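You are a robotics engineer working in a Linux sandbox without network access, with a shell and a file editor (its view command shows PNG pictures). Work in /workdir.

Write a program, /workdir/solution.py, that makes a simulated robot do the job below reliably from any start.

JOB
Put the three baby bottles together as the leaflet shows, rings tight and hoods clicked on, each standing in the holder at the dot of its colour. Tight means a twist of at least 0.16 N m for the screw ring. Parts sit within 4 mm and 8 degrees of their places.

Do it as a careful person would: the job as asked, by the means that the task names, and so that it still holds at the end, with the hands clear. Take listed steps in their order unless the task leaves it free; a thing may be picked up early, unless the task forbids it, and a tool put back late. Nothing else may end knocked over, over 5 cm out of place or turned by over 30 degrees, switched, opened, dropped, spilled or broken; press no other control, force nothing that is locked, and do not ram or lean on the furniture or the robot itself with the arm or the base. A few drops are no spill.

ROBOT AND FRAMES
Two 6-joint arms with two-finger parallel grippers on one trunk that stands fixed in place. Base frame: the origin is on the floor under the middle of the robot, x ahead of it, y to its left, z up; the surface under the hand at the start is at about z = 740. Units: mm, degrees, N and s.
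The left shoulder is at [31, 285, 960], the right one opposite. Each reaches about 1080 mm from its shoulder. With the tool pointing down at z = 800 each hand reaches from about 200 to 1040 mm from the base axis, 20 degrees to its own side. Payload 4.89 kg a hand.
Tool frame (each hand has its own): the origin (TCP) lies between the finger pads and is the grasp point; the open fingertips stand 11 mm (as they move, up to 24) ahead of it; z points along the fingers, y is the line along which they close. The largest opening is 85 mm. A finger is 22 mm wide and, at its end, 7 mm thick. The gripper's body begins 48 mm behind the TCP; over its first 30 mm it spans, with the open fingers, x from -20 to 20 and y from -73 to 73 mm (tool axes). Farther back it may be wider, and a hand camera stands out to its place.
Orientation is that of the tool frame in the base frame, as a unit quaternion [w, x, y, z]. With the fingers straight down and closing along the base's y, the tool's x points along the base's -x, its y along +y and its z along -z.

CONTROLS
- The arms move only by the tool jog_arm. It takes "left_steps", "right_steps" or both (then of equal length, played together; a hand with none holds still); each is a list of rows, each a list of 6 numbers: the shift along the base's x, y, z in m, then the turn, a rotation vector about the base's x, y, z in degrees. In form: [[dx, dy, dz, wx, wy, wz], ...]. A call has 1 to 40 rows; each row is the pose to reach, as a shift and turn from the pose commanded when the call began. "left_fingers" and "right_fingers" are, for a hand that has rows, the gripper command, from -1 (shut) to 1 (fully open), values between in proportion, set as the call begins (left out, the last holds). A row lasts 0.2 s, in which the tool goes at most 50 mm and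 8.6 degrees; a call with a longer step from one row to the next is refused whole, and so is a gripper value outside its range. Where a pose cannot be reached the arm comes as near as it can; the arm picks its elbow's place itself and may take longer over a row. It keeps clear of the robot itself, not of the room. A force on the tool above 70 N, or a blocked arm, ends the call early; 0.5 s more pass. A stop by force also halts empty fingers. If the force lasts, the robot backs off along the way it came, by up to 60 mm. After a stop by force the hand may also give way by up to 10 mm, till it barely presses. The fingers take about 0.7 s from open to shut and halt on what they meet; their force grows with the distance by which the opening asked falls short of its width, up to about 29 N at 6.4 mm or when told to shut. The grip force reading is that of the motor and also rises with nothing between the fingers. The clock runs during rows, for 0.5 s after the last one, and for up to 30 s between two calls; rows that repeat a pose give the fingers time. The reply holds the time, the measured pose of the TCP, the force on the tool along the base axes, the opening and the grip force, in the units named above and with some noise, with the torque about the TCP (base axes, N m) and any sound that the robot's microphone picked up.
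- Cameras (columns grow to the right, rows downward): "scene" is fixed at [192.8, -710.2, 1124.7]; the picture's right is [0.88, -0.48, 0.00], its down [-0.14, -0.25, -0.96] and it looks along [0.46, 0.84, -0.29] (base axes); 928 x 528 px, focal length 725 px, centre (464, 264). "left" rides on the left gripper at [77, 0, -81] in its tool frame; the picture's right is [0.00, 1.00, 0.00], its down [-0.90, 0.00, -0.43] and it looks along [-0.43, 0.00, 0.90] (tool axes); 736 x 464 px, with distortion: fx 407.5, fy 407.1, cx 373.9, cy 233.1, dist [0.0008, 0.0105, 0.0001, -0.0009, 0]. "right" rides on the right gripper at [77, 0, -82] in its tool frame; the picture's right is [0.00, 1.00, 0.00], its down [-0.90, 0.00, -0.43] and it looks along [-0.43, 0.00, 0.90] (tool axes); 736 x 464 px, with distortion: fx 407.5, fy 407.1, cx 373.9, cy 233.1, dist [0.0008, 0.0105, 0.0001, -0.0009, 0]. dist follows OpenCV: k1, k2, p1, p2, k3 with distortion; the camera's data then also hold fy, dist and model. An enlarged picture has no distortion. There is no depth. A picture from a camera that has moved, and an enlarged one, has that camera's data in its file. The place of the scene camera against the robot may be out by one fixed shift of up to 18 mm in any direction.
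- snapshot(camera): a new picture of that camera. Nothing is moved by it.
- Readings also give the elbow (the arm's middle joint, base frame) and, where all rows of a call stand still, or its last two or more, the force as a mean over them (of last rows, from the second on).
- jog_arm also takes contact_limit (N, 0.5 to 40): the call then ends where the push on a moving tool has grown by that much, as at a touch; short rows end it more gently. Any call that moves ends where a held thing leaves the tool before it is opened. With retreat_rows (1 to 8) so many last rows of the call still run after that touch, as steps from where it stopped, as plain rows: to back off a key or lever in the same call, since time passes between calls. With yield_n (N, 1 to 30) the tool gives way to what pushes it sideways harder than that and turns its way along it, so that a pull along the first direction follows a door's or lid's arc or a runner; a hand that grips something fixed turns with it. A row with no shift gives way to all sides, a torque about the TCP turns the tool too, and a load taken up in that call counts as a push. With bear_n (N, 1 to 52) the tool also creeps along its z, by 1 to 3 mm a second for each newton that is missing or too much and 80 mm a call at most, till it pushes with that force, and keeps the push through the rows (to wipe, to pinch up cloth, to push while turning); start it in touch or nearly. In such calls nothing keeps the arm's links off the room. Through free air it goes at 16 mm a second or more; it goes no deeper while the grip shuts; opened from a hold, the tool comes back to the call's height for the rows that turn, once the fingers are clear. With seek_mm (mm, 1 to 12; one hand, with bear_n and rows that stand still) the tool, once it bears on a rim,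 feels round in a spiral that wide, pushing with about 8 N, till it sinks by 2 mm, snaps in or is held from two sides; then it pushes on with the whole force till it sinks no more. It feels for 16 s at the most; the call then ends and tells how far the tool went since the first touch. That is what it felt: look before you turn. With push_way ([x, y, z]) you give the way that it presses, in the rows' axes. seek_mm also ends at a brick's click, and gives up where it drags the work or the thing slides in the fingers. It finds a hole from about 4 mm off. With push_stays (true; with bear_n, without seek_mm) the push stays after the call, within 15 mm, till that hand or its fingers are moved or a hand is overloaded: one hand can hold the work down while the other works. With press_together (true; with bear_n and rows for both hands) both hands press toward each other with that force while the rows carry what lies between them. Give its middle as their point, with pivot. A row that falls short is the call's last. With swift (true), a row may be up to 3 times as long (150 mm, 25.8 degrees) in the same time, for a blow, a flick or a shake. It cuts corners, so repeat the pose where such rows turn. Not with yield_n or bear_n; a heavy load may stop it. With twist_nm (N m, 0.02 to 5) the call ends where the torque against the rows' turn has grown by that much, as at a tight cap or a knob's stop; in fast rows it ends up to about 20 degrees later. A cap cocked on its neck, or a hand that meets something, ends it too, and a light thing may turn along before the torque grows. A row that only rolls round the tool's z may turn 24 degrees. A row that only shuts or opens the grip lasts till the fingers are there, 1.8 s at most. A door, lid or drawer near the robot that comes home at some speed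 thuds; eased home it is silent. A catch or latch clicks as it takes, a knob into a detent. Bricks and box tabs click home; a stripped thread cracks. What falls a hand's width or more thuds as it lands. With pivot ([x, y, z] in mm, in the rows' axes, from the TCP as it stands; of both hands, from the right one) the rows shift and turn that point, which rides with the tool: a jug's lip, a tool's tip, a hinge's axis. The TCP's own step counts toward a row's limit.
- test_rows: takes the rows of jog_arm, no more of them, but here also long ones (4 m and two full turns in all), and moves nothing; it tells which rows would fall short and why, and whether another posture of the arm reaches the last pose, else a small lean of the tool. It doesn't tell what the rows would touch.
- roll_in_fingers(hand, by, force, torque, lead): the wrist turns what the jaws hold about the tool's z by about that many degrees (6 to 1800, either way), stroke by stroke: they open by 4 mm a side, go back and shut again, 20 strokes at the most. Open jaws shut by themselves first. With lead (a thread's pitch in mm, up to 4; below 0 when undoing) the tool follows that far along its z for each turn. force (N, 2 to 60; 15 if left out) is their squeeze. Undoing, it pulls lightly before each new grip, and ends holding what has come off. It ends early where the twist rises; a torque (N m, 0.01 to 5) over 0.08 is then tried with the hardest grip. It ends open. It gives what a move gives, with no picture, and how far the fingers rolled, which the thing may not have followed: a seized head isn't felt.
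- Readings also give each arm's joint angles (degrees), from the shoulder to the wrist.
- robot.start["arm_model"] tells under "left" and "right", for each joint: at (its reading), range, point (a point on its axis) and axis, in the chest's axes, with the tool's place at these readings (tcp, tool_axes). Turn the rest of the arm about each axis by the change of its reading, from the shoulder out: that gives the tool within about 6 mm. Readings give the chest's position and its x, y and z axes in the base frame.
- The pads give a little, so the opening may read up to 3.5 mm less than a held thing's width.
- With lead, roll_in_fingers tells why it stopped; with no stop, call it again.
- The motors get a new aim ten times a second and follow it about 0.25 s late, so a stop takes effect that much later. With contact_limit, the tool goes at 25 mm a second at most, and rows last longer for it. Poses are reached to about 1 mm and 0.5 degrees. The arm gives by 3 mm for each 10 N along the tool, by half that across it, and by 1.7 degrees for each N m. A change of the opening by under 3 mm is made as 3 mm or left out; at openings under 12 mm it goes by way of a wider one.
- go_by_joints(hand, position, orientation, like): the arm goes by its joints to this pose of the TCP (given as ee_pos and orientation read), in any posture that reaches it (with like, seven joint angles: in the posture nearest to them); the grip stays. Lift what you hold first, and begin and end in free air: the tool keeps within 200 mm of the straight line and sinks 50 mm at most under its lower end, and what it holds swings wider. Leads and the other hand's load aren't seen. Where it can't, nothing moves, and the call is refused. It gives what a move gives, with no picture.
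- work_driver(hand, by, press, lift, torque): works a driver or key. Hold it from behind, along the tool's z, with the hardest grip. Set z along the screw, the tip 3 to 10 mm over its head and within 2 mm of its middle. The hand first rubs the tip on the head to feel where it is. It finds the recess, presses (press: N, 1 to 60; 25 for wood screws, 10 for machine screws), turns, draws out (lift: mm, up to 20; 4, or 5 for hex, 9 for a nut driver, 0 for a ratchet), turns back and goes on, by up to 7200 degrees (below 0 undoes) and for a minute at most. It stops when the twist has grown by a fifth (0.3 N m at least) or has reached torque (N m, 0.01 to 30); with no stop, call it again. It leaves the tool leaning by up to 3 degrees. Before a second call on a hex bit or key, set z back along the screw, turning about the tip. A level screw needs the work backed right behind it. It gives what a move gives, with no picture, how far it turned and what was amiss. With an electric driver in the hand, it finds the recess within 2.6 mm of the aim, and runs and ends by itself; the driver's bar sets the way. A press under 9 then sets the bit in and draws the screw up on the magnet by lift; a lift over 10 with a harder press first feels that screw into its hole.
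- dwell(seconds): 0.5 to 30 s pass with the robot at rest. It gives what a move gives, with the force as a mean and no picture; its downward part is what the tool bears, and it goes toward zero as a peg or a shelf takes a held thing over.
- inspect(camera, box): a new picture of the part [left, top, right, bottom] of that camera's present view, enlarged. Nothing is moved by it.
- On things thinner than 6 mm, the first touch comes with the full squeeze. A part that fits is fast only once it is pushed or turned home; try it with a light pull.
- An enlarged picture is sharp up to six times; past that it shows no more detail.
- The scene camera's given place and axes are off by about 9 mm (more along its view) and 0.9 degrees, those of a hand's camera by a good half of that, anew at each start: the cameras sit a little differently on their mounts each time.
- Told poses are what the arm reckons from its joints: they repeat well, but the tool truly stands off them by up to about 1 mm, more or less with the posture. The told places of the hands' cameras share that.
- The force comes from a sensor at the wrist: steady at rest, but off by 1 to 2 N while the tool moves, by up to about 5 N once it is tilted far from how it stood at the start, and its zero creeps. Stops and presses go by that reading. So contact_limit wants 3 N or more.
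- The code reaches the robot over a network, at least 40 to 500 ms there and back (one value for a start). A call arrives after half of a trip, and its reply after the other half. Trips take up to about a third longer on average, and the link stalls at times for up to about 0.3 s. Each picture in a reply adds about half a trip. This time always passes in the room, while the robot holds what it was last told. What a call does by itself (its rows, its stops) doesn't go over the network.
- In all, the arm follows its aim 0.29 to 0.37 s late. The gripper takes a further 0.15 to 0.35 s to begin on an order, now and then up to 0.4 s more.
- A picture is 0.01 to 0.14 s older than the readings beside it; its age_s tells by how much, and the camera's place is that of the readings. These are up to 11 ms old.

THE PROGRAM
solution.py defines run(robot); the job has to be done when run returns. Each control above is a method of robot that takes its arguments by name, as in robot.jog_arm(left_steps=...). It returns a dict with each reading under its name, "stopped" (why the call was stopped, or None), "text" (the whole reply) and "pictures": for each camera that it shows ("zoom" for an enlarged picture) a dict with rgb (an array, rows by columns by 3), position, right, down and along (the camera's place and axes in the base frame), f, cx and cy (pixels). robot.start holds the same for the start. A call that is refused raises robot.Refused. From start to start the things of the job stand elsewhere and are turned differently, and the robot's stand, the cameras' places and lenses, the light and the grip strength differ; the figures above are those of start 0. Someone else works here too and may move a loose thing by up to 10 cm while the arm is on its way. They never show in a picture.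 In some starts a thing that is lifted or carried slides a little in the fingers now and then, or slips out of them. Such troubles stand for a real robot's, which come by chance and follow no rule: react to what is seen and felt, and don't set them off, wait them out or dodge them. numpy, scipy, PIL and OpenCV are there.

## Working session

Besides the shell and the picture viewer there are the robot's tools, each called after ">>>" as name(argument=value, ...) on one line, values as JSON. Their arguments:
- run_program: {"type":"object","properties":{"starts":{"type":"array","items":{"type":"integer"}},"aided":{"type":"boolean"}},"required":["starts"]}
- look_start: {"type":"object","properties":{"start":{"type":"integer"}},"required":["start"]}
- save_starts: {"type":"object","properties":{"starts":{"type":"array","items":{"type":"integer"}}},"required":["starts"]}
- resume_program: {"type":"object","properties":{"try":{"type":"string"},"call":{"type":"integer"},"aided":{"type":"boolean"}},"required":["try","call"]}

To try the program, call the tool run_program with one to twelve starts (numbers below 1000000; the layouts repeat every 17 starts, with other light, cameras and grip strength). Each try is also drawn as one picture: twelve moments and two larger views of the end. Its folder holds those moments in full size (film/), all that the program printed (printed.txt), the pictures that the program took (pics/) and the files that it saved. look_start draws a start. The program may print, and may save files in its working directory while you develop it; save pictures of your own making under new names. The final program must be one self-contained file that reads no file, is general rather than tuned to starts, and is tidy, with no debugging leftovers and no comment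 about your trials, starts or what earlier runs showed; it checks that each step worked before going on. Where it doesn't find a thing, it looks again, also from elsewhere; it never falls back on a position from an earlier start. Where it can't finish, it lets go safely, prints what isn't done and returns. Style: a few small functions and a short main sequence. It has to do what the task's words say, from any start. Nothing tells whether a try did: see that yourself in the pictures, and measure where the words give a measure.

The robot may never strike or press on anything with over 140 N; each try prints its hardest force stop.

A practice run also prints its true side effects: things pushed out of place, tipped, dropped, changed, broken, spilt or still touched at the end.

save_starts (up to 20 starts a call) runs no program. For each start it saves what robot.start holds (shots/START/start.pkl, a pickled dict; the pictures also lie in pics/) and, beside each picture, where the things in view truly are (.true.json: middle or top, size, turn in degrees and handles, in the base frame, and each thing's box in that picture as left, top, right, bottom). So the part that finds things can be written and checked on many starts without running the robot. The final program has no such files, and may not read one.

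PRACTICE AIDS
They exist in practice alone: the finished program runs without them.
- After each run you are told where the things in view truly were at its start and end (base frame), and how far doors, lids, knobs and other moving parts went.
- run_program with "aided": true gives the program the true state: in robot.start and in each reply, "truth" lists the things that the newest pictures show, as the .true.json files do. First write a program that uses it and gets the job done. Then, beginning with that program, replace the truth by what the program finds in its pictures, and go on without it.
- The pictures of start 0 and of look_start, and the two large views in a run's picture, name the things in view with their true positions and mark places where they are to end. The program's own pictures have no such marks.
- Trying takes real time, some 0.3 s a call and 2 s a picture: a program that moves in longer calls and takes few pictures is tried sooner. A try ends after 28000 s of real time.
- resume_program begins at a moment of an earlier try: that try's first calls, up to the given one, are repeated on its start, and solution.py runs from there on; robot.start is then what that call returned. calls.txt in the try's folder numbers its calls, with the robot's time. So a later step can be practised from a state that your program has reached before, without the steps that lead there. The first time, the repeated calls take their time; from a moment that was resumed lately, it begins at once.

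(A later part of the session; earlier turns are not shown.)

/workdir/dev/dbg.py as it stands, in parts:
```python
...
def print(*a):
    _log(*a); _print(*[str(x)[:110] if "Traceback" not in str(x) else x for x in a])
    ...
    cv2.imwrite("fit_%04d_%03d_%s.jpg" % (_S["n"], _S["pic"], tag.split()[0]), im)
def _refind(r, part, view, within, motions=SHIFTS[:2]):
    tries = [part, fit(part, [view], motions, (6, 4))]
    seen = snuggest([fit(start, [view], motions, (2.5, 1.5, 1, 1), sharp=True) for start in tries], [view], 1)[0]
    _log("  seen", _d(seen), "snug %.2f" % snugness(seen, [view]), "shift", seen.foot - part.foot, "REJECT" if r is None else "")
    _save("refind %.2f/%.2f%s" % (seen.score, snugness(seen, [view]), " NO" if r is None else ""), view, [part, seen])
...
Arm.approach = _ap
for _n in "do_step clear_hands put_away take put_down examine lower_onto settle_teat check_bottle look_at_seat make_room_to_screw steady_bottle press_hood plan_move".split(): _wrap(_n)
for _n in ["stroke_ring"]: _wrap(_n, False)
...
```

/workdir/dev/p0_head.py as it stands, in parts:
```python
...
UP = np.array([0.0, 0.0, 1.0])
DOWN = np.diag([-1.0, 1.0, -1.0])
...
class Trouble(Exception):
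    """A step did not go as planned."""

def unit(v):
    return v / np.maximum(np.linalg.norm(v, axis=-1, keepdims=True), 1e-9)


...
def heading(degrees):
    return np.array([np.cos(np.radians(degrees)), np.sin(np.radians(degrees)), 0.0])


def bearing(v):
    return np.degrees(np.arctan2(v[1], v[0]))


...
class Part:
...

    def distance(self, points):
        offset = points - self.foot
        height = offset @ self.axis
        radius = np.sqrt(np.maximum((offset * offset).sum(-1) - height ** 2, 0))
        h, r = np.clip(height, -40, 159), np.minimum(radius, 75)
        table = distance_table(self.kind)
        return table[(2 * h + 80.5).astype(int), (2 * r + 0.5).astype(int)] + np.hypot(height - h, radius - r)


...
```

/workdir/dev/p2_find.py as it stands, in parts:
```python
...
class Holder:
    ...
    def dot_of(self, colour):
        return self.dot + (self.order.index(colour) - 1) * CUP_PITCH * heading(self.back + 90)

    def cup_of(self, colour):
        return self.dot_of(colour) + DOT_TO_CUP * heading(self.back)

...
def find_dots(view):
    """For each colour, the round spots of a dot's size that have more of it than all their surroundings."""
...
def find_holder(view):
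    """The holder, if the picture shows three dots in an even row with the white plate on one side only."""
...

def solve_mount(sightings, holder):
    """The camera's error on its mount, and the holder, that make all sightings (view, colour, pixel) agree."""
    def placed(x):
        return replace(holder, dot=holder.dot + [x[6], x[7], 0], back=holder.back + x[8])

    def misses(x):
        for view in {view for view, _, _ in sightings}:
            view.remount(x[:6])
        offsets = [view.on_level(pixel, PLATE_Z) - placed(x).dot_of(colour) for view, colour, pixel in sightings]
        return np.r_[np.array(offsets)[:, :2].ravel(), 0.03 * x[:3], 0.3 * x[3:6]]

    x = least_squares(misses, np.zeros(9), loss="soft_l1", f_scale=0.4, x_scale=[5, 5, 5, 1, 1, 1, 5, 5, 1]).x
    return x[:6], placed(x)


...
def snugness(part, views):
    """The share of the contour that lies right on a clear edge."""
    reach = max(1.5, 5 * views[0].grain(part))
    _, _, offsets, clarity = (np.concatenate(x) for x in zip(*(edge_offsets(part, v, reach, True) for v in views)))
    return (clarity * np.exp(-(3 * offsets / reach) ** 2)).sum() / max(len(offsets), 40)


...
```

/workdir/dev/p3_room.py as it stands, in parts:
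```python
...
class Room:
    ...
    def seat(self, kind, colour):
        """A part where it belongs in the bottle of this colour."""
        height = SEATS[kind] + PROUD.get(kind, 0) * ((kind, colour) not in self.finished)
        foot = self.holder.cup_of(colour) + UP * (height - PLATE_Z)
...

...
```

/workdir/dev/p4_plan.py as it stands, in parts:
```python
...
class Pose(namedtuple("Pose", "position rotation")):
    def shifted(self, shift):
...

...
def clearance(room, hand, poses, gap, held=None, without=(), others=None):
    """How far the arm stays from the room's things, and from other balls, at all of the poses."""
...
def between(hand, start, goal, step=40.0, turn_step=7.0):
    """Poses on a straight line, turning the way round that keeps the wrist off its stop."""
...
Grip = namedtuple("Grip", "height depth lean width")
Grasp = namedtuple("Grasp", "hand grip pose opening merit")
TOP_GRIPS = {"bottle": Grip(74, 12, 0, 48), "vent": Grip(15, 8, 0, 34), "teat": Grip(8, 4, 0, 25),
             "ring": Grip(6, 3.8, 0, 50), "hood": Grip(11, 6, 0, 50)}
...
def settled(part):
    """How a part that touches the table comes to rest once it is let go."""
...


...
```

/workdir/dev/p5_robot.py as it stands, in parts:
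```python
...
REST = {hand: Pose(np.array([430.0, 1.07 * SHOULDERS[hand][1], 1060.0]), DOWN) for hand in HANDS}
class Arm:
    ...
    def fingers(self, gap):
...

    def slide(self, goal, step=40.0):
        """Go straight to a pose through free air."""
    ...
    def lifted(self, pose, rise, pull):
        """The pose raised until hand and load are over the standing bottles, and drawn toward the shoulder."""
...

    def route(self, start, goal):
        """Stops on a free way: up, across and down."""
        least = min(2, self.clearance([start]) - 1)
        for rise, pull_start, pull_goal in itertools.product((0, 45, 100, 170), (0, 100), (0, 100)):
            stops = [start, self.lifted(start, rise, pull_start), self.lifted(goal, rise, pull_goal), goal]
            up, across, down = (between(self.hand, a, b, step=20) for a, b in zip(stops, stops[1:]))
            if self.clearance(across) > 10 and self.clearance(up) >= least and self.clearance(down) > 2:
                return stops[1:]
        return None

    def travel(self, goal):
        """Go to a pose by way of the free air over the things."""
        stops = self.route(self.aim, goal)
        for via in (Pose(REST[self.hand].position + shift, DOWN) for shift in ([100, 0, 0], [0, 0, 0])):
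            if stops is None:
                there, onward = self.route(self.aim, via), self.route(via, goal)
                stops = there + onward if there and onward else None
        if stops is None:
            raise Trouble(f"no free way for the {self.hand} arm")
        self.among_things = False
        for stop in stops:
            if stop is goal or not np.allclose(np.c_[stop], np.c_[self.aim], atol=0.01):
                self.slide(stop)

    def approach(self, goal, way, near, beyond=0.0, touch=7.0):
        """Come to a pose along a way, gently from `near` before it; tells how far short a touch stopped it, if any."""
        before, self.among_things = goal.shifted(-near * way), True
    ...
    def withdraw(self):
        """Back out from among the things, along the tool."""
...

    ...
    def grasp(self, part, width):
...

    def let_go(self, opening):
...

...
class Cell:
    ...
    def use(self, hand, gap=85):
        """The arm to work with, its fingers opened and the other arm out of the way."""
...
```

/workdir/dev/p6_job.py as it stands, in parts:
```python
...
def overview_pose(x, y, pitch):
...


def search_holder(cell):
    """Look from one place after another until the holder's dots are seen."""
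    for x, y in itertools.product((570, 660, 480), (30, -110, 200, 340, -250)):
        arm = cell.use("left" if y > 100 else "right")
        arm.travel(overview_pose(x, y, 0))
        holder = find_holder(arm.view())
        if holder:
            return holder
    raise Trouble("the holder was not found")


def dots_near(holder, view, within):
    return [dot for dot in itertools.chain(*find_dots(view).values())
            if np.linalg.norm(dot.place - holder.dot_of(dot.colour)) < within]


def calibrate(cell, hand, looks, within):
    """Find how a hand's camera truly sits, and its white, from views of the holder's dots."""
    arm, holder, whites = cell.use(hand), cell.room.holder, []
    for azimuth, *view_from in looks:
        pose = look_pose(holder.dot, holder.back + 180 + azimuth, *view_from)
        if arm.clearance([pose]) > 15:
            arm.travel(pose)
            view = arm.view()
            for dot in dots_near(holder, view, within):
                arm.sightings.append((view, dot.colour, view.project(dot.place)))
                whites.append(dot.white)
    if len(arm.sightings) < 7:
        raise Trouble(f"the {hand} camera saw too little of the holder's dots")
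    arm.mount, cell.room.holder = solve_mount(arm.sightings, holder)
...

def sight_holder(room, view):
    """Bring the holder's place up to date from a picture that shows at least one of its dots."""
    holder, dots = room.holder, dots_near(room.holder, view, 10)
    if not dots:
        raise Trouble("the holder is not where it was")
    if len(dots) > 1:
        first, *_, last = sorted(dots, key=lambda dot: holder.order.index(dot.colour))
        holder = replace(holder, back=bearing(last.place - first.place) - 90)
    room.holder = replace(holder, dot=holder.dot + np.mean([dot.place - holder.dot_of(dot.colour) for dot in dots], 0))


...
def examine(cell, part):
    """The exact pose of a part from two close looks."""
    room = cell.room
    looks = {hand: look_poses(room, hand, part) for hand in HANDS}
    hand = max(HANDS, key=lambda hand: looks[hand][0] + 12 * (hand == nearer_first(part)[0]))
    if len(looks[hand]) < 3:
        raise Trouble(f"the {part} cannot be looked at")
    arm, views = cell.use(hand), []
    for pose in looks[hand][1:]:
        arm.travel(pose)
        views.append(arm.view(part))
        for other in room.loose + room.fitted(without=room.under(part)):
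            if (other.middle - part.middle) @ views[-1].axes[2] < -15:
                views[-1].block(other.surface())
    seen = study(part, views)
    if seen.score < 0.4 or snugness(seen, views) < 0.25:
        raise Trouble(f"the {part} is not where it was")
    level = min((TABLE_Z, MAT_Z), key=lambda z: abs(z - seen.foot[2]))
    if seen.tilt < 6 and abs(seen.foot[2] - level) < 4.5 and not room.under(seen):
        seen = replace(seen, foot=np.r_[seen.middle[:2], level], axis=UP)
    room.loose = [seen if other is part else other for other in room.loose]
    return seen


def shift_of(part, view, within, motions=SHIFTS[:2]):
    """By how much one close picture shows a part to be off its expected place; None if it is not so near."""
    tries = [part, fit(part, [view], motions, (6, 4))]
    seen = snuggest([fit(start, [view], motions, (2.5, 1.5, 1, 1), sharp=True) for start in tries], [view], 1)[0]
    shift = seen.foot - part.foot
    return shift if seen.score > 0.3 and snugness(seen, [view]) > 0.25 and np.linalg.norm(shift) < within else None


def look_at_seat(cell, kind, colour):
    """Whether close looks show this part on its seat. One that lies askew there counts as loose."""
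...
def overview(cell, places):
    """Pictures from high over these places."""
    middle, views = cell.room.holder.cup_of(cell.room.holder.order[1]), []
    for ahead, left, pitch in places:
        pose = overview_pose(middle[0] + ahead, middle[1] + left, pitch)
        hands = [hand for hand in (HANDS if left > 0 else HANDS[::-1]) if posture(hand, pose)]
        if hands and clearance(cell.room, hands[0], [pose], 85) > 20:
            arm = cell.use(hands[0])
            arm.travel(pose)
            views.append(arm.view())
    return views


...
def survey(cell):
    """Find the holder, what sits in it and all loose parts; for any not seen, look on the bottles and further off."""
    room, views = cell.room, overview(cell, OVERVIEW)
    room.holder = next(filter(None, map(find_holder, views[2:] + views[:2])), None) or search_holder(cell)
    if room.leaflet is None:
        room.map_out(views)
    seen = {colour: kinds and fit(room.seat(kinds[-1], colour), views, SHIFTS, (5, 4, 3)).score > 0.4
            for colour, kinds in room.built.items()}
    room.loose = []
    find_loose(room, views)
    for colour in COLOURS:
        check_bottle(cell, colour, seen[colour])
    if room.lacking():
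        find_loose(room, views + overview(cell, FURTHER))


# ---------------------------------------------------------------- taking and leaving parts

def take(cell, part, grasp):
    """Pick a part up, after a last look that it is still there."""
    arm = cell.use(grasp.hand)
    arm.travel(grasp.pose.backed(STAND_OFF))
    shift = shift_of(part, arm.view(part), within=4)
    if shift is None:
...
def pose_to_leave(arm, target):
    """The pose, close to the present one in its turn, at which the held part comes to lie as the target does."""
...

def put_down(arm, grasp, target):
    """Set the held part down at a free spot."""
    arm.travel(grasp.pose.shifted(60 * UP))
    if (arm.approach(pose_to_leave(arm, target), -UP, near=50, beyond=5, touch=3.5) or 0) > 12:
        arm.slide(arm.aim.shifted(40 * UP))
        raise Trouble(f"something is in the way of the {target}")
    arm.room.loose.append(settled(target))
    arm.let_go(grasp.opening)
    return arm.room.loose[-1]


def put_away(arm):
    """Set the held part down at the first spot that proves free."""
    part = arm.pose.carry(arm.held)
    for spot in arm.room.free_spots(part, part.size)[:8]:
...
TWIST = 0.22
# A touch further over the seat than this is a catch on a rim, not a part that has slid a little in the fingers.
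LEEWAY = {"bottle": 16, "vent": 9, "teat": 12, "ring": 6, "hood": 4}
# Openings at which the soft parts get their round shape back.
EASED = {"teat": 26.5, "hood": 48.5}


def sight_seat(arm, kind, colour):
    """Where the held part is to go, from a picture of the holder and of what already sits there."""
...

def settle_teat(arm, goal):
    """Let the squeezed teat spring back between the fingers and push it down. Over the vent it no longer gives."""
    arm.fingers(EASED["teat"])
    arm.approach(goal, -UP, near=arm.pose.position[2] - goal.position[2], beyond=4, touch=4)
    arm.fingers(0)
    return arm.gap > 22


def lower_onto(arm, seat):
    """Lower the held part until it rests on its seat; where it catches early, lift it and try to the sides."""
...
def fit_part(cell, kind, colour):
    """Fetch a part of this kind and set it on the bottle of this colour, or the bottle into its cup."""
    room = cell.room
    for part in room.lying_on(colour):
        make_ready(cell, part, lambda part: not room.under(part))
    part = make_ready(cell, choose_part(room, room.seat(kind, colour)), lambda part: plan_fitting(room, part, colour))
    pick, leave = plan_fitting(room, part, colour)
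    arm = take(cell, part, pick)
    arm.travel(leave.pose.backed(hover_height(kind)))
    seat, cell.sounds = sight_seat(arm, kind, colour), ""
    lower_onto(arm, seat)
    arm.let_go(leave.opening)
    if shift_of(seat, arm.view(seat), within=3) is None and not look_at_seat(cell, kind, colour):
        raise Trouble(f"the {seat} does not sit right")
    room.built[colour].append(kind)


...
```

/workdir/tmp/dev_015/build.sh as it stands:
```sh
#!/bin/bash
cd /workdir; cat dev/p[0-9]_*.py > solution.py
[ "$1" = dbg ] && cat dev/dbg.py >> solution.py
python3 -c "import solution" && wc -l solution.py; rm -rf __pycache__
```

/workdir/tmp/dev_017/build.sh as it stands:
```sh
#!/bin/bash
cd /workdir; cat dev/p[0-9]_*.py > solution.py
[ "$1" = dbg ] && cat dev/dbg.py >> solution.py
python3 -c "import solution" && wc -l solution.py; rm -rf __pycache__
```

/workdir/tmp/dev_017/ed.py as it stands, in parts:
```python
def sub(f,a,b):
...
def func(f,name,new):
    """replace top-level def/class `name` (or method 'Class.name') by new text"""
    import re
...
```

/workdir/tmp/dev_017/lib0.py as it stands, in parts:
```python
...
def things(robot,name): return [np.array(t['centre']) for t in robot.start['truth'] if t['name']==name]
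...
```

```bash
cd /workdir; for r in 103 104; do echo == $r; grep -n "lower_onto\|approach\|!!" runs/019_start$r/log.txt | awk '/lower_onto/{c=0} {c++; print}' | grep -v "short None" | head -60 | cut -c1-170; done
```

```text
== 103
40: 124  181.7   lower_onto right <teal bottle [627.1 121.7 756. ] t0 s0.00 [err [  -0.9    0.7 -150. ] true tilt 1]>
42: 126  186.3      approach right [626.9 121.8 839.9] short 24.00 off [ 0.2  0.2 24. ] F [-0.7 -1.4  0.3]
44: 129  191.8      approach right [626.9 121.8 839.9] short -0.20 off [-0.8 -0.4 -0.2] F [-0.5  0.1  0. ]
56: 154  234.3   lower_onto left <yellow bottle [629.5  34.5 756. ] t0 s0.00 [err [  2.5 -86.5   0. ] true tilt 0]>
58: 156  238.9      approach left [629.2  34.6 839.3] short 25.20 off [ 0.5 -0.  25.2] F [-0.8  0.   1. ]
60: 159  242.6      approach left [629.2  34.6 839.3] short 24.90 off [ 0.4  0.1 24.9] F [-1.  0.  1.]
62: 162  246.2      approach left [630.7  34.6 839.3] short 25.80 off [-0.2 -0.4 25.8] F [-0.6  0.1  0.8]
64: 165  249.9      approach left [630.   35.9 839.3] short 26.10 off [ 0.4  0.3 26.1] F [-0.7  0.4  0.8]
66: 168  255.4      approach left [628.5  35.9 839.3] short -0.10 off [ 0.3 -0.2 -0.1] F [-0.2  0.   0.7]
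83: 195  308.2      approach right [ 534.3 -412.4  774.2] short -0.15 off [ 1.  -0.2 -0.1] F [-0.1 -1.2  0.2]
97: 221  358.2      approach right [ 578.4 -251.1  873.4] short 1.05 off [-0.  -0.   1.1] F [-1.2 -1.8  1. ]
108: 244  397.0   lower_onto right <pink bottle [630.7 -50.3 756. ] t0 s0.00 [err [  1.7 -86.3   0. ] true tilt 0]>
110: 246  401.8      approach right [630.2 -50.  839.6] short 24.20 off [-0.4  0.2 24.2] F [-0.8 -1.6  0.1]
112: 249  405.4      approach right [630.2 -50.  839.6] short 24.80 off [ 0.5 -0.2 24.8] F [-0.6 -1.3  0.5]
114: 252  409.1      approach right [631.7 -50.  839.6] short 25.40 off [ 0.2 -0.3 25.4] F [-0.4 -0.9  0.3]
116: 255  412.7      approach right [631.  -48.7 839.6] short 25.70 off [ 0.  -0.5 25.7] F [-0.1 -1.2  0.6]
118: 258  416.5      approach right [629.5 -48.7 839.6] short 25.10 off [ 0.8 -0.5 25.1] F [ 0.1 -2.2  0.2]
120: 261  420.2      approach right [628.7 -50.  839.6] short 24.30 off [ 0.8  0.1 24.3] F [ 0.7 -1.2  0.2]
122: 264  425.7      approach right [629.5 -51.3 839.6] short 0.00 off [ 0.1 -0.1  0. ] F [-0.2 -1.3  0.6]
135: 290  467.2   lower_onto left <vent [627.2 120.3 852. ] t0 s0.00 [err [ -0.8  -1.7 -96. ] true tilt 1]>
137: 292  472.6      approach left [626.3 120.3 882.4] short 5.71 off [0.3 0.1 5.7] F [-0.2  0.7  0.9]
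150: 318  515.0   lower_onto right <vent [627.9  35.8 852. ] t0 s0.00 [err [  0.9 -85.2   0. ] true tilt 0]>
152: 320  520.5      approach right [628.1  35.8 882.5] short 5.30 off [ 0.7 -0.1  5.3] F [-0.2 -1.1  1. ]
165: 348  565.3   lower_onto left <vent [629.1 -52.  852. ] t0 s0.00 [err [  1.1 -88.    0. ] true tilt 0]>
167: 350  570.8      approach left [629.6 -52.  882.4] short 5.00 off [ 0.1 -0.   5. ] F [-0.1  0.4  0.9]
180: 375  612.0   lower_onto left <teat [628.  120.2 868. ] t0 s0.00 [err [  1.   -0.8 -94. ] true tilt 0]>
182: 377  617.4      approach left [628.6 120.2 896.8] short 4.60 off [ 0.3 -0.4  4.6] F [-0.6  0.7  1. ]
186: 380  622.1       approach left [628.6 120.2 896.8] short -2.30 off [ 0.3 -0.4 -2.3] F [-0.2  0.5  1. ]
203: 408  674.8      approach right [ 535.8 -190.8  779.6] short 1.49 off [0.5 0.3 1.5] F [ 1.1 -0.7  1.9]
215: 432  715.2   lower_onto right <teat [628.  36. 868.] t0 s0.00 [err [  1. -84.   0.] true tilt 0]>
217: 434  720.9      approach right [627.9  36.  895.8] short 3.80 off [ 0.3 -0.3  3.8] F [-0.3 -1.2  0.7]
221: 437  725.7       approach right [627.9  36.  895.8] short -1.30 off [-0.4  0.1 -1.3] F [-0.6 -0.9  0.8]
236: 462  767.8   lower_onto right <teat [629.8 -51.5 868. ] t0 s0.00 [err [  1.8 -87.5   0. ] true tilt 0]>
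238: 464  773.3      approach right [630.3 -51.5 897. ] short 3.90 off [0.6 0.7 3.9] F [-0.5 -1.3  0.9]
256: 494  821.9   lower_onto left <teal ring [628.5 118.8 861. ] t0 s0.00 [err [  2.5  -3.2 -95. ] true tilt 1]>
258: 496  827.2      approach left [628.8 118.8 883.9] short 6.30 off [ 0.6 -0.2  6.3] F [-0.6  0.4  0. ]
260: 499  831.9      approach left [628.8 118.8 883.9] short -0.10 off [ 0.1  0.4 -0.1] F [-0.1  0.5  0.9]
300: 577  994.1      approach right [ 747.9 -129.2  773.6] short 1.07 off [0.7 0.5 1.1] F [ 0.6 -1.2  0.3]
312: 601 1032.6   lower_onto right <yellow ring [628.1  36.6 861. ] t0 s0.00 [err [  1.1 -84.4   5. ] true tilt 0]>
314: 603 1038.0      approach right [628.3  36.6 884.2] short 5.50 off [0.2 0.2 5.5] F [ 0.  -1.1 -0.1]
352: 680 1188.8   lower_onto left <pink ring [631.9 -52.1 861. ] t0 s0.00 [err [  2.9 -88.1   5. ] true tilt 0]>
354: 682 1194.8      approach left [631.7 -52.  884.3] short -0.40 off [-0.   0.2 -0.4] F [-0.6  0.4  0.3]
392: 759 1349.2   lower_onto right <teal hood [626.2 121.9 866.5] t0 s0.00 [err [ -1.8   0.9 -94. ] true tilt 1]>
394: 761 1354.6      approach right [626.7 121.9 893.2] short 5.60 off [0.3 0.4 5.6] F [ 0.7 -0.9 -0.6]
396: 765 1360.8    !! lower_onto the teal hood found nothing to rest on
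397: 765 1360.8   !! do_step the teal hood found nothing to rest on
403: 768 1367.5     !! put_down the right arm was stopped in row 5 (right hand): the force on the tool passed its limit at 70 N (the readings are from after the stop); th
406: 772 1374.2     !! put_down the right arm was stopped in row 3 (right hand): the force on the tool passed its limit at 70 N (the readings are from after the stop); th
409: 775 1377.6     !! put_down the right arm was stopped in row 3 (right hand): the held thing left the tool; the commanded pose is now the measured one
432: 825 1458.5      approach left [680.6 306.9 777.2] short -0.84 off [ 0.1 -0.2 -0.8] F [-1.2 -0.2  2.7]
444: 851 1504.0   lower_onto left <teal hood [559.1 253.2 866.5] t0 s0.00 [err [ -0.9  -2.8 -94. ] true tilt 0]>
446: 853 1510.2      approach left [558.8 253.1 892.8] short -0.80 off [ 0.4  0.6 -0.8] F [-0.7 -0.2  0.2]
451: 862 1522.1      approach left [559.9 254.4 936. ] short -0.44 off [ 0.1 -0.1 -0.4] F [-0.6 -0.1  0.5]
464: 887 1564.0   lower_onto left <yellow hood [597.4 177.  866.5] t0 s0.00 [err [ 37.4 -76.    1. ] true tilt 0]>
466: 889 1569.5      approach left [597.5 177.  893.5] short 5.10 off [0.1 0.1 5.1] F [-0.7  0.  -0.3]
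468: 893 1575.8      approach left [597.5 177.  893.5] short -1.50 off [ 0.  -0.  -1.5] F [-0.7  0.  -0.6]
473: 902 1587.8      approach left [597.5 176.6 936. ] short -0.64 off [ 0.6 -0.7 -0.6] F [-0.5  0.3  0.7]
486: 926 1628.9   lower_onto left <pink hood [634.4  98.3 866.5] t0 s0.00 [err [ 37.4 -78.7   1. ] true tilt 0]>
488: 928 1635.2      approach left [634.8  98.5 892.9] short -0.90 off [ 0.2  0.9 -0.9] F [-0.5  0.   0.4]
493: 937 1647.2      approach left [634.6  99.  936. ] short -0.64 off [ 0.3  0.2 -0.6] F [-0.7  0.1  0.2]
== 104
40: 126  205.9   lower_onto left <teal bottle [636.6 226.7 756. ] t0 s0.00 [err [  -1.4   -0.3 -150. ] true tilt 1]>
42: 128  210.8      approach left [637.4 226.7 839.3] short 25.70 off [ 0.1  0.  25.7] F [ 0.4 -0.6  1.1]
44: 131  214.9      approach left [637.4 226.7 839.3] short 25.20 off [-0.8 -0.6 25.2] F [ 0.4 -0.2  1.8]
46: 134  219.0      approach left [638.9 226.7 839.3] short 27.80 off [ 0.5 -0.2 27.8] F [0.2 0.6 0.2]
48: 137  223.2      approach left [638.1 228.  839.3] short 26.80 off [-0.1  0.5 26.8] F [ 0.2 -0.9  1. ]
50: 140  227.3      approach left [636.6 228.  839.3] short 25.50 off [-0.5 -0.2 25.5] F [ 0.9 -0.4  0.7]
52: 143  231.4      approach left [635.9 226.7 839.3] short 24.80 off [ 0.7 -0.9 24.8] F [1.  0.3 1.1]
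54: 146  235.4      approach left [636.6 225.4 839.3] short 25.10 off [-0.5 -0.4 25.1] F [-0.1  0.1  1.7]
56: 149  239.5      approach left [638.1 225.4 839.3] short 26.00 off [ 0.3  0.4 26. ] F [ 0.2 -0.5  1.2]
58: 152  243.6      approach left [640.4 226.7 839.3] short 28.20 off [ 0.1 -0.2 28.2] F [ 1.1 -0.2  0.1]
60: 155  247.7      approach left [638.9 229.3 839.3] short 27.40 off [-0.3 -0.1 27.4] F [ 0.5 -0.7  1.1]
62: 158  251.8      approach left [635.9 229.3 839.3] short 26.60 off [ 0.6 -0.1 26.6] F [ 0.9 -1.1  0.3]
64: 161  256.0      approach left [634.4 226.7 839.3] short 23.70 off [-0.1 -0.1 23.7] F [ 0.9  0.4 -1.3]
66: 164  260.0      approach left [635.9 224.1 839.3] short 25.50 off [-0.1  0.2 25.5] F [0.4 0.5 0.7]
68: 167  264.0      approach left [638.9 224.1 839.3] short 27.90 off [ 0.6  0.3 27.9] F [ 0.9 -0.9  0.8]
69: 168  265.3    !! lower_onto the teal bottle would not go onto its seat
70: 168  265.3   !! do_step the teal bottle would not go onto its seat
76: 173  276.9       approach left [617.7 593.4 823.3] short -0.10 off [ 0.8  0.3 -0.1] F [ 0.6 -0.7  0.7]
109: 224  360.1   lower_onto left <teal bottle [636.8 226.8 756. ] t0 s0.00 [err [  -1.2   -0.2 -150. ] true tilt 0]>
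111: 226  367.3      approach left [636.2 227.  839.6] short 0.00 off [ 0.2 -0.4  0. ] F [ 0.9 -0.6  0.9]
123: 250  410.2   lower_onto left <yellow bottle [636.8 140.9 756. ] t0 s0.00 [err [  1.8 -85.1   0. ] true tilt 0]>
125: 252  414.4      approach left [637.  140.9 839.2] short 41.10 off [-0.1  0.2 41.1] F [ 0.5 -0.6  0.3]
127: 255  418.5      approach left [637.  140.9 839.2] short 40.40 off [ 0.1  0.  40.4] F [ 0.2 -0.9  0.3]
129: 258  422.6      approach left [638.5 140.9 839.2] short 42.60 off [ 0.2 -0.3 42.6] F [ 0.4 -0.4  0.2]
131: 261  426.7      approach left [637.7 142.2 839.2] short 41.40 off [ 0.3 -0.1 41.4] F [ 1.1 -1.4  0.3]
133: 264  430.9      approach left [636.2 142.2 839.2] short 41.30 off [ 0.9 -1.  41.3] F [ 1.4 -1.  -0.1]
135: 267  435.1      approach left [635.5 140.9 839.2] short 41.30 off [ 0.4  0.3 41.3] F [ 0.8 -0.6  0. ]
137: 270  440.5      approach left [636.2 139.6 839.2] short 16.80 off [ 0.1  0.1 16.8] F [ 0.1 -0.5  1. ]
139: 273  444.6      approach left [637.7 139.6 839.2] short 16.90 off [ 0.3  0.2 16.9] F [ 0.3 -0.5  0.8]
141: 276  448.7      approach left [640.  140.9 839.2] short 16.90 off [ 0.5 -0.4 16.9] F [ 0.5 -0.3  0.8]
143: 279  452.8      approach left [638.5 143.5 839.2] short 16.70 off [-0.5  0.6 16.7] F [ 0.2 -0.7  1.3]
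145: 282  456.9      approach left [635.5 143.5 839.2] short 17.10 off [-0.4 -0.1 17.1] F [ 1.  -0.7  1.1]
147: 285  461.0      approach left [634.  140.9 839.2] short 17.00 off [-0.2 -0.2 17. ] F [ 0.8 -0.6  1.1]
149: 288  465.2      approach left [635.5 138.3 839.2] short 16.70 off [ 0.4  0.4 16.7] F [ 0.5 -0.1  0.4]
151: 291  469.3      approach left [638.5 138.3 839.2] short 17.00 off [ 0.7  0.  17. ] F [ 1.  -0.6  0.9]
152: 292  470.6    !! lower_onto the yellow bottle would not go onto its seat
153: 292  470.6   !! do_step the yellow bottle would not go onto its seat
158: 298  481.3     !! put_down the left arm fell short of a pose
161: 304  491.2       approach left [697.2 593.1 823.2] short 18.80 off [ 0.2 -0.1 18.8] F [ 1.1 -0.4  1.4]
162: 305  492.6     !! put_down something is in the way of the yellow bottle
165: 308  497.5     !! put_down the left arm was stopped in row 3 (left hand): the force on the tool passed its limit at 70 N (the readings are from after the stop); the 
168: 313  507.1       approach left [477.2 573.1 823.2] short 0.00 off [0.1 0.2 0. ] F [ 0.6 -0.7  1.1]
200: 364  588.6   lower_onto left <yellow bottle [588.9 496.9 756. ] t0 s0.00 [err [ 34.9 -79.1   1. ] true tilt 0]>
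202: 366  595.6      approach left [589.  496.9 839.6] short 0.00 off [0.1 0.6 0. ] F [ 0.5 -0.7  1.4]
217: 392  647.3      approach right [696.8  53.6 833.9] short 0.00 off [ 0.7 -0.1  0. ] F [0.5 0.2 1.7]
228: 418  697.1   lower_onto left <pink bottle [620.3 416.8 756. ] t0 s0.00 [err [ 31.3 -79.2   0. ] true tilt 0]>
230: 420  704.0      approach left [620.2 416.7 839.5] short -0.00 off [ 0.2  0.1 -0. ] F [ 0.8 -0.6  0.8]
245: 448  755.4      approach left [604.3 233.  783.2] short 1.15 off [0.9 0.4 1.2] F [ 0.9 -1.1  1.2]
257: 472  797.6   lower_onto left <vent [554.9 576.9 852. ] t0 s0.00 [err [ -2.1  -0.1 -94. ] true tilt 1]>
259: 474  803.7      approach left [554.8 576.8 883.1] short 4.60 off [0.8 0.  4.6] F [ 1.2 -0.7  1.8]
272: 499  845.6   lower_onto left <vent [589.2 496.5 852. ] t0 s0.00 [err [ 34.2 -79.5   0. ] true tilt 0]>
274: 501  851.3      approach left [589.5 496.7 882.3] short 5.80 off [-0.1  0.2  5.8] F [ 0.3 -0.5  1.8]
284: 519  885.2    !! take the fingers missed the vent
285: 519  885.2   !! do_step the fingers missed the vent
294: 559  948.8      !! examine the teat is not where it was
300: 565  961.3      !! examine the teat is not where it was
303: 580  987.8   !! survey no free way for the right arm
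311: 612 1037.8      !! examine the teat is not where it was
317: 618 1050.1      !! examine the teat is not where it was
320: 633 1077.1   !! survey no free way for the right arm
```

```bash
cd /workdir; grep -n -B9 -A4 "70 N" runs/019_start116/log.txt | cut -c1-200; python3 - <<'E'
import re,glob,collections
d=collections.defaultdict(list)
for f in sorted(glob.glob('runs/01[79]_start*/log.txt')):
    L=open(f).read().splitlines(); armed=None
    for l in L:
        m=re.search(r'lower_onto \w+ <(?:\w+ )?(\w+) \[',l)
        if m: armed=m[1]
        if '!!' in l: armed=None
        m=re.search(r'seen <.* s([\d.]+).*snug ([\d.]+)',l)
        if m and armed: d[armed].append(float(m[2])); armed=None
for k,v in d.items(): print(k,len(v),sorted(v)[:16], 'median', sorted(v)[len(v)//2])
E
```

```text
129- 291  604.3      approach left [684.7 -46.3 882.8] short 5.20 off [ 0.2 -0.1  5.2] F [0.6 0.7 1.1]
130- 295  609.8     seen <vent [684.7 -46.4 852. ] t0 s1.00 [err [-0.3 -1.4  0. ] true tilt 0]> snug 0.90 shift [ 0.3 -0.   0. ] 
131- 295  609.8  do_step  teat teal
132- 295  609.8   examine  <teat [548.2 -95.8 752.1] t1 s0.75 [err [ 0.2 -0.2  2.1] true tilt 0]>
133- 304  631.0      study <teat [548.6 -95.1 750.4] t0 s0.83 [err [0.7 0.8 0.4] true tilt 0]> snug 0.61
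134- 304  631.0   = examine <teat [548.7 -95.2 750. ] t0 s0.83 [err [0.7 0.8 0. ] true tilt 0]> 
135- 304  631.0   take  <teat [548.7 -95.2 750. ] t0 s0.83 [err [0.7 0.8 0. ] true tilt 0]> <right h8 lean0 op43 m8 tilt0>
136- 307  639.3      seen <teat [548.8 -95.3 750. ] t0 s0.70 [err [0.8 0.7 0. ] true tilt 0]> snug 0.77 shift [ 0.1 -0.1  0. ] 
137- 310  648.8      approach right [548.8 -95.3 778.2] short None off [-0.1 -0.2 -0. ] F [ 0.6 -0.2  0.3]
138: 311  650.5      * stopped in row 1 (right hand): the force on the tool passed its limit at 70 N (the readings are from after the [] [548.5 -95.5 779.2] F [0.4 0.5 1.9]
139- 311  650.5      fingers right 0 -> 17.7 38.3 F [0.4 0.5 1.9]
140- 313  654.3   = take right 
141- 317  660.1       H[686.8  40.5 756. ] -0.03
142- 317  660.1     seen <vent [687.4 125.6 852. ] t0 s1.00 [err [0.4 0.6 0. ] true tilt 0]> snug 0.67 shift [ 0.6 -0.9  0. ] 
bottle 36 [0.26, 0.39, 0.43, 0.44, 0.44, 0.48, 0.48, 0.48, 0.5, 0.54, 0.57, 0.57, 0.57, 0.58, 0.6, 0.62] median 0.63
vent 35 [0.66, 0.66, 0.67, 0.67, 0.67, 0.67, 0.68, 0.69, 0.69, 0.69, 0.69, 0.72, 0.72, 0.74, 0.76, 0.77] median 0.84
teat 31 [0.12, 0.42, 0.54, 0.54, 0.58, 0.58, 0.58, 0.58, 0.58, 0.6, 0.6, 0.6, 0.62, 0.63, 0.63, 0.63] median 0.63
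ring 30 [0.44, 0.47, 0.49, 0.49, 0.51, 0.53, 0.54, 0.54, 0.55, 0.55, 0.55, 0.56, 0.57, 0.57, 0.57, 0.57] median 0.57
hood 27 [0.44, 0.49, 0.5, 0.51, 0.52, 0.53, 0.57, 0.57, 0.62, 0.62, 0.62, 0.62, 0.64, 0.65, 0.66, 0.66] median 0.65
```

```bash
cd /workdir; cp -r dev tmp/dev_019; cat > /tmp/e1.py <<'E'
import sys; sys.path.insert(0,'dev')
from ed import *
# --- holder from fewer dots
sub('p2_find.py','''    def distance(self, points):
        local = (points - self.cup_of(self.order[1]))''','''    def through(self, dots):
        """The holder moved onto these sightings of one or more of its dots."""
        holder = self
        if len({dot.colour for dot in dots}) > 1:
            first, *_, last = sorted(dots, key=lambda dot: self.order.index(dot.colour))
            holder = replace(self, back=bearing(last.place - first.place) - 90)
        return replace(holder, dot=holder.dot + np.mean([dot.place - holder.dot_of(dot.colour) for dot in dots], 0))

    def distance(self, points):
        local = (points - self.cup_of(self.order[1]))''')
sub('p2_find.py','''def solve_mount(''','''def dots_near(holder, view, within):
    return [dot for dot in itertools.chain(*find_dots(view).values())
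            if np.linalg.norm(dot.place - holder.dot_of(dot.colour)) < within]


def find_holder_again(holder, views):
    """The holder by all its dots, or else near its last place by two of them: a part may lie on the third."""
    for found in filter(None, map(find_holder, views)):
        return found
    for view in views:
        for a, b in itertools.combinations(dots_near(holder, view, 130), 2):
            found = holder.through([a, b])
            if a.colour != b.colour and np.linalg.norm(a.place - found.dot_of(a.colour)) < 1.5:
                return found
    return None


def solve_mount(''')
func('p6_job.py','dots_near','')
func('p6_job.py','sight_holder','''
def sight_holder(room, view):
    """Bring the holder's place up to date from a picture that shows at least one of its dots."""
    dots = dots_near(room.holder, view, 10)
    if not dots:
        raise Trouble("the holder is not where it was")
    room.holder = room.holder.through(dots)
''')
sub('p6_job.py','room.holder = next(filter(None, map(find_holder, views[2:] + views[:2])), None) or search_holder(cell)',
    'room.holder = find_holder_again(room.holder, views[2:] + views[:2]) or search_holder(cell)')

# --- ways
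func('p5_robot.py','Arm.route','''
    def route(self, start, goal):
        """Stops on a free way: up, across and down. A tight place is left straight upward."""
        tight = min(2, self.clearance([start]) - 1)
        for rise, pull_start, pull_goal in itertools.product((0, 45, 100, 170), (0, 100), (0, 100)):
            stops = [start, self.lifted(start, rise, pull_start), self.lifted(goal, rise, pull_goal), goal]
            up, across, down = (between(self.hand, a, b, step=20) for a, b in zip(stops, stops[1:]))
            least = 2 if pull_start else tight
            if self.clearance(across) > 10 and self.clearance(up) >= least and self.clearance(down) > 2:
                return stops[1:]
        return None
''')
func('p5_robot.py','Arm.travel','''
    def travel(self, goal):
        """Go to a pose by way of the free air over the things."""
        if self.among_things:
            self.withdraw()
        stops = self.route(self.aim, goal)
        for via in (Pose(REST[self.hand].position + shift, DOWN) for shift in ([100, 0, 0], [0, 0, 0])):
            if stops is None:
                there, onward = self.route(self.aim, via), self.route(via, goal)
                stops = there + onward if there and onward else None
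        if stops is None:
            raise NoWay(f"no free way for the {self.hand} arm")
        for stop in stops:
            if stop is goal or not np.allclose(np.c_[stop], np.c_[self.aim], atol=0.01):
                self.slide(stop)
''')
sub('p0_head.py','''def unit(v):''','''class NoWay(Trouble):
    """An arm did not set off, as it has no free way to its goal."""


def unit(v):''')
sub('p6_job.py','''        arm = cell.use("left" if y > 100 else "right")
        arm.travel(overview_pose(x, y, 0))
        holder = find_holder(arm.view())
        if holder:
            return holder
''','''        with suppress(NoWay):
            holder = find_holder(cell.view_from("left" if y > 100 else "right", overview_pose(x, y, 0)))
            if holder:
                return holder
''')
sub('p6_job.py','''            arm = cell.use(hands[0])
            arm.travel(pose)
            views.append(arm.view())
    return views
''','''            with suppress(NoWay):
                views.append(cell.view_from(hands[0], pose))
    return views
''')
sub('p6_job.py','''    arm, views = cell.use(hand), []
    for pose in looks[hand][1:]:
        arm.travel(pose)
        views.append(arm.view(part))
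''','''    views = []
    for pose in looks[hand][1:]:
        views.append(cell.view_from(hand, pose, part))
''')
s=open('dev/p5_robot.py').read().rstrip('\n')+'''

    def view_from(self, hand, pose, part=None):
        arm = self.use(hand)
        arm.travel(pose)
        return arm.view(part)
'''
open('dev/p5_robot.py','w').write(s)
sub('p4_plan.py','"teat": Grip(8, 4, 0, 25)','"teat": Grip(8, 3, 0, 25)')

# --- lowering
sub('p6_job.py','''LEEWAY = {"bottle": 16, "vent": 9, "teat": 12, "ring": 6, "hood": 4}
# Openings at which the soft parts get their round shape back.
EASED = {"teat": 26.5, "hood": 48.5}
''','''LEEWAY = {"bottle": 21, "vent": 9, "teat": 13, "ring": 6, "hood": 14}
# How far over its seat the grip on a soft part is eased, and to which opening.
EASING = {"teat": (5.5, 27), "hood": (3, 48.5)}
''')
func('p6_job.py','settle_teat','''
def lower_soft(arm, seat):
    """Squeezed, a soft part is oval. Let it spring back in the fingers just over its seat, then follow it down."""
    goal, (over, opening) = pose_to_leave(arm, seat), EASING[seat.kind]
    short = arm.approach(goal.shifted(over * UP), -UP, near=48 - over, touch=4.5)
    if short is not None:
        if short + over > LEEWAY[seat.kind]:
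            raise Trouble(f"the {seat} would not go onto its seat")
        arm.slide(arm.aim.shifted(2 * UP))
    arm.fingers(opening)
    arm.approach(goal, -UP, near=(arm.aim.position - goal.position)[2], beyond=1, touch=4)
''')
func('p6_job.py','lower_onto','''
def lower_rigid(arm, seat):
    """Lower the held part until it rests on its seat. Where it catches on a rim, work toward where it sinks deeper."""
    goal, near, least, azimuth = pose_to_leave(arm, seat), 48, np.inf, 0
    for step in 2 * [0] + 12 * [1.6] + 6 * [3]:
        trial = goal.shifted(step * heading(azimuth))
        short = arm.approach(trial, -UP, near, beyond=4, touch=4.5)
        if short is None:
            raise Trouble(f"the {seat} found nothing to rest on")
        if short < LEEWAY[seat.kind]:
            return
        if short < least - 0.3:
            goal, least = trial, short
        else:
            azimuth += 137
        near = short + 8
        arm.slide(arm.aim.shifted(8 * UP))
    raise Trouble(f"the {seat} would not go onto its seat")


def leave_on_seat(cell, arm, kind, colour, opening):
    """Set the held part on its seat, let go, and see that it stays there."""
    seat, held, cell.sounds = sight_seat(arm, kind, colour), arm.held, ""
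    (lower_soft if kind in EASING else lower_rigid)(arm, seat)
    arm.let_go(opening)
    if shift_of(seat, arm.view(seat), within=3, snug=0.42) is None:
        arm.fingers(0)
        if arm.gap > 10:
            arm.held = held
            raise Trouble(f"the {seat} clings to the fingers")
        if not look_at_seat(cell, kind, colour):
            raise Trouble(f"the {seat} does not sit right")
''')
sub('p6_job.py','''    seat, cell.sounds = sight_seat(arm, kind, colour), ""
    lower_onto(arm, seat)
    arm.let_go(leave.opening)
    if shift_of(seat, arm.view(seat), within=3) is None and not look_at_seat(cell, kind, colour):
        raise Trouble(f"the {seat} does not sit right")
    room.built''','''    leave_on_seat(cell, arm, kind, colour, leave.opening)
    room.built''')
sub('p6_job.py','def shift_of(part, view, within, motions=SHIFTS[:2]):','def shift_of(part, view, within, motions=SHIFTS[:2], snug=0.25):')
sub('p6_job.py','snugness(seen, [view]) > 0.25 and','snugness(seen, [view]) > snug and')
sub('dbg.py','lower_onto settle_teat','lower_soft lower_rigid')
sub('dbg.py','def _refind(r, part, view, within, motions=SHIFTS[:2]):','def _refind(r, part, view, within, motions=SHIFTS[:2], snug=0):')
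E
python3 /tmp/e1.py && dev/build.sh dbg; grep -n "def search_holder" -A12 dev/p6_job.py
```

```text
1733 solution.py
20:def search_holder(cell):
21-    """Look from one place after another until the holder's dots are seen."""
22-    for x, y in itertools.product((570, 660, 480), (30, -110, 200, 340, -250)):
23-        with suppress(NoWay):
24-            holder = find_holder(cell.view_from("left" if y > 100 else "right", overview_pose(x, y, 0)))
25-            if holder:
26-                return holder
27-    raise Trouble("the holder was not found")
28-
29-
30-def calibrate(cell, hand, looks, within):
31-    """Find how a hand's camera truly sits, and its white, from views of the holder's dots."""
32-    arm, holder, whites = cell.use(hand), cell.room.holder, []
```

```bash
cd /workdir; cat > /tmp/e2.py <<'E'
import sys; sys.path.insert(0,'dev')
from ed import *
sub('p6_job.py','''# A touch further over the seat than this is a catch on a rim, not a part that has slid a little in the fingers.
LEEWAY = {"bottle": 21, "vent": 9, "teat": 13, "ring": 6, "hood": 14}
''','')
sub('p6_job.py','''taking and leaving parts

''','''taking and leaving parts

# A touch further over its place than this is an obstacle, not a part that has slid a little in the fingers.
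LEEWAY = {"bottle": 21, "vent": 9, "teat": 13, "ring": 6, "hood": 14}


''')
func('p6_job.py','put_down','''
def put_down(arm, grasp, target):
    """Set the held part down at a free spot."""
    hover = grasp.pose.shifted(60 * UP)
    arm.travel(hover)
    short = arm.approach(pose_to_leave(arm, target), -UP, near=50, beyond=5, touch=3.5)
    if short is not None and short > max(12, LEEWAY[target.kind]):
        arm.slide(hover, step=20)
        arm.among_things = False
        raise Trouble(f"something is in the way of the {target}")
    arm.room.loose.append(settled(target))
    arm.let_go(grasp.opening)
    return arm.room.loose[-1]
''')
E
python3 /tmp/e2.py && dev/build.sh dbg
```

```text
1738 solution.py
```

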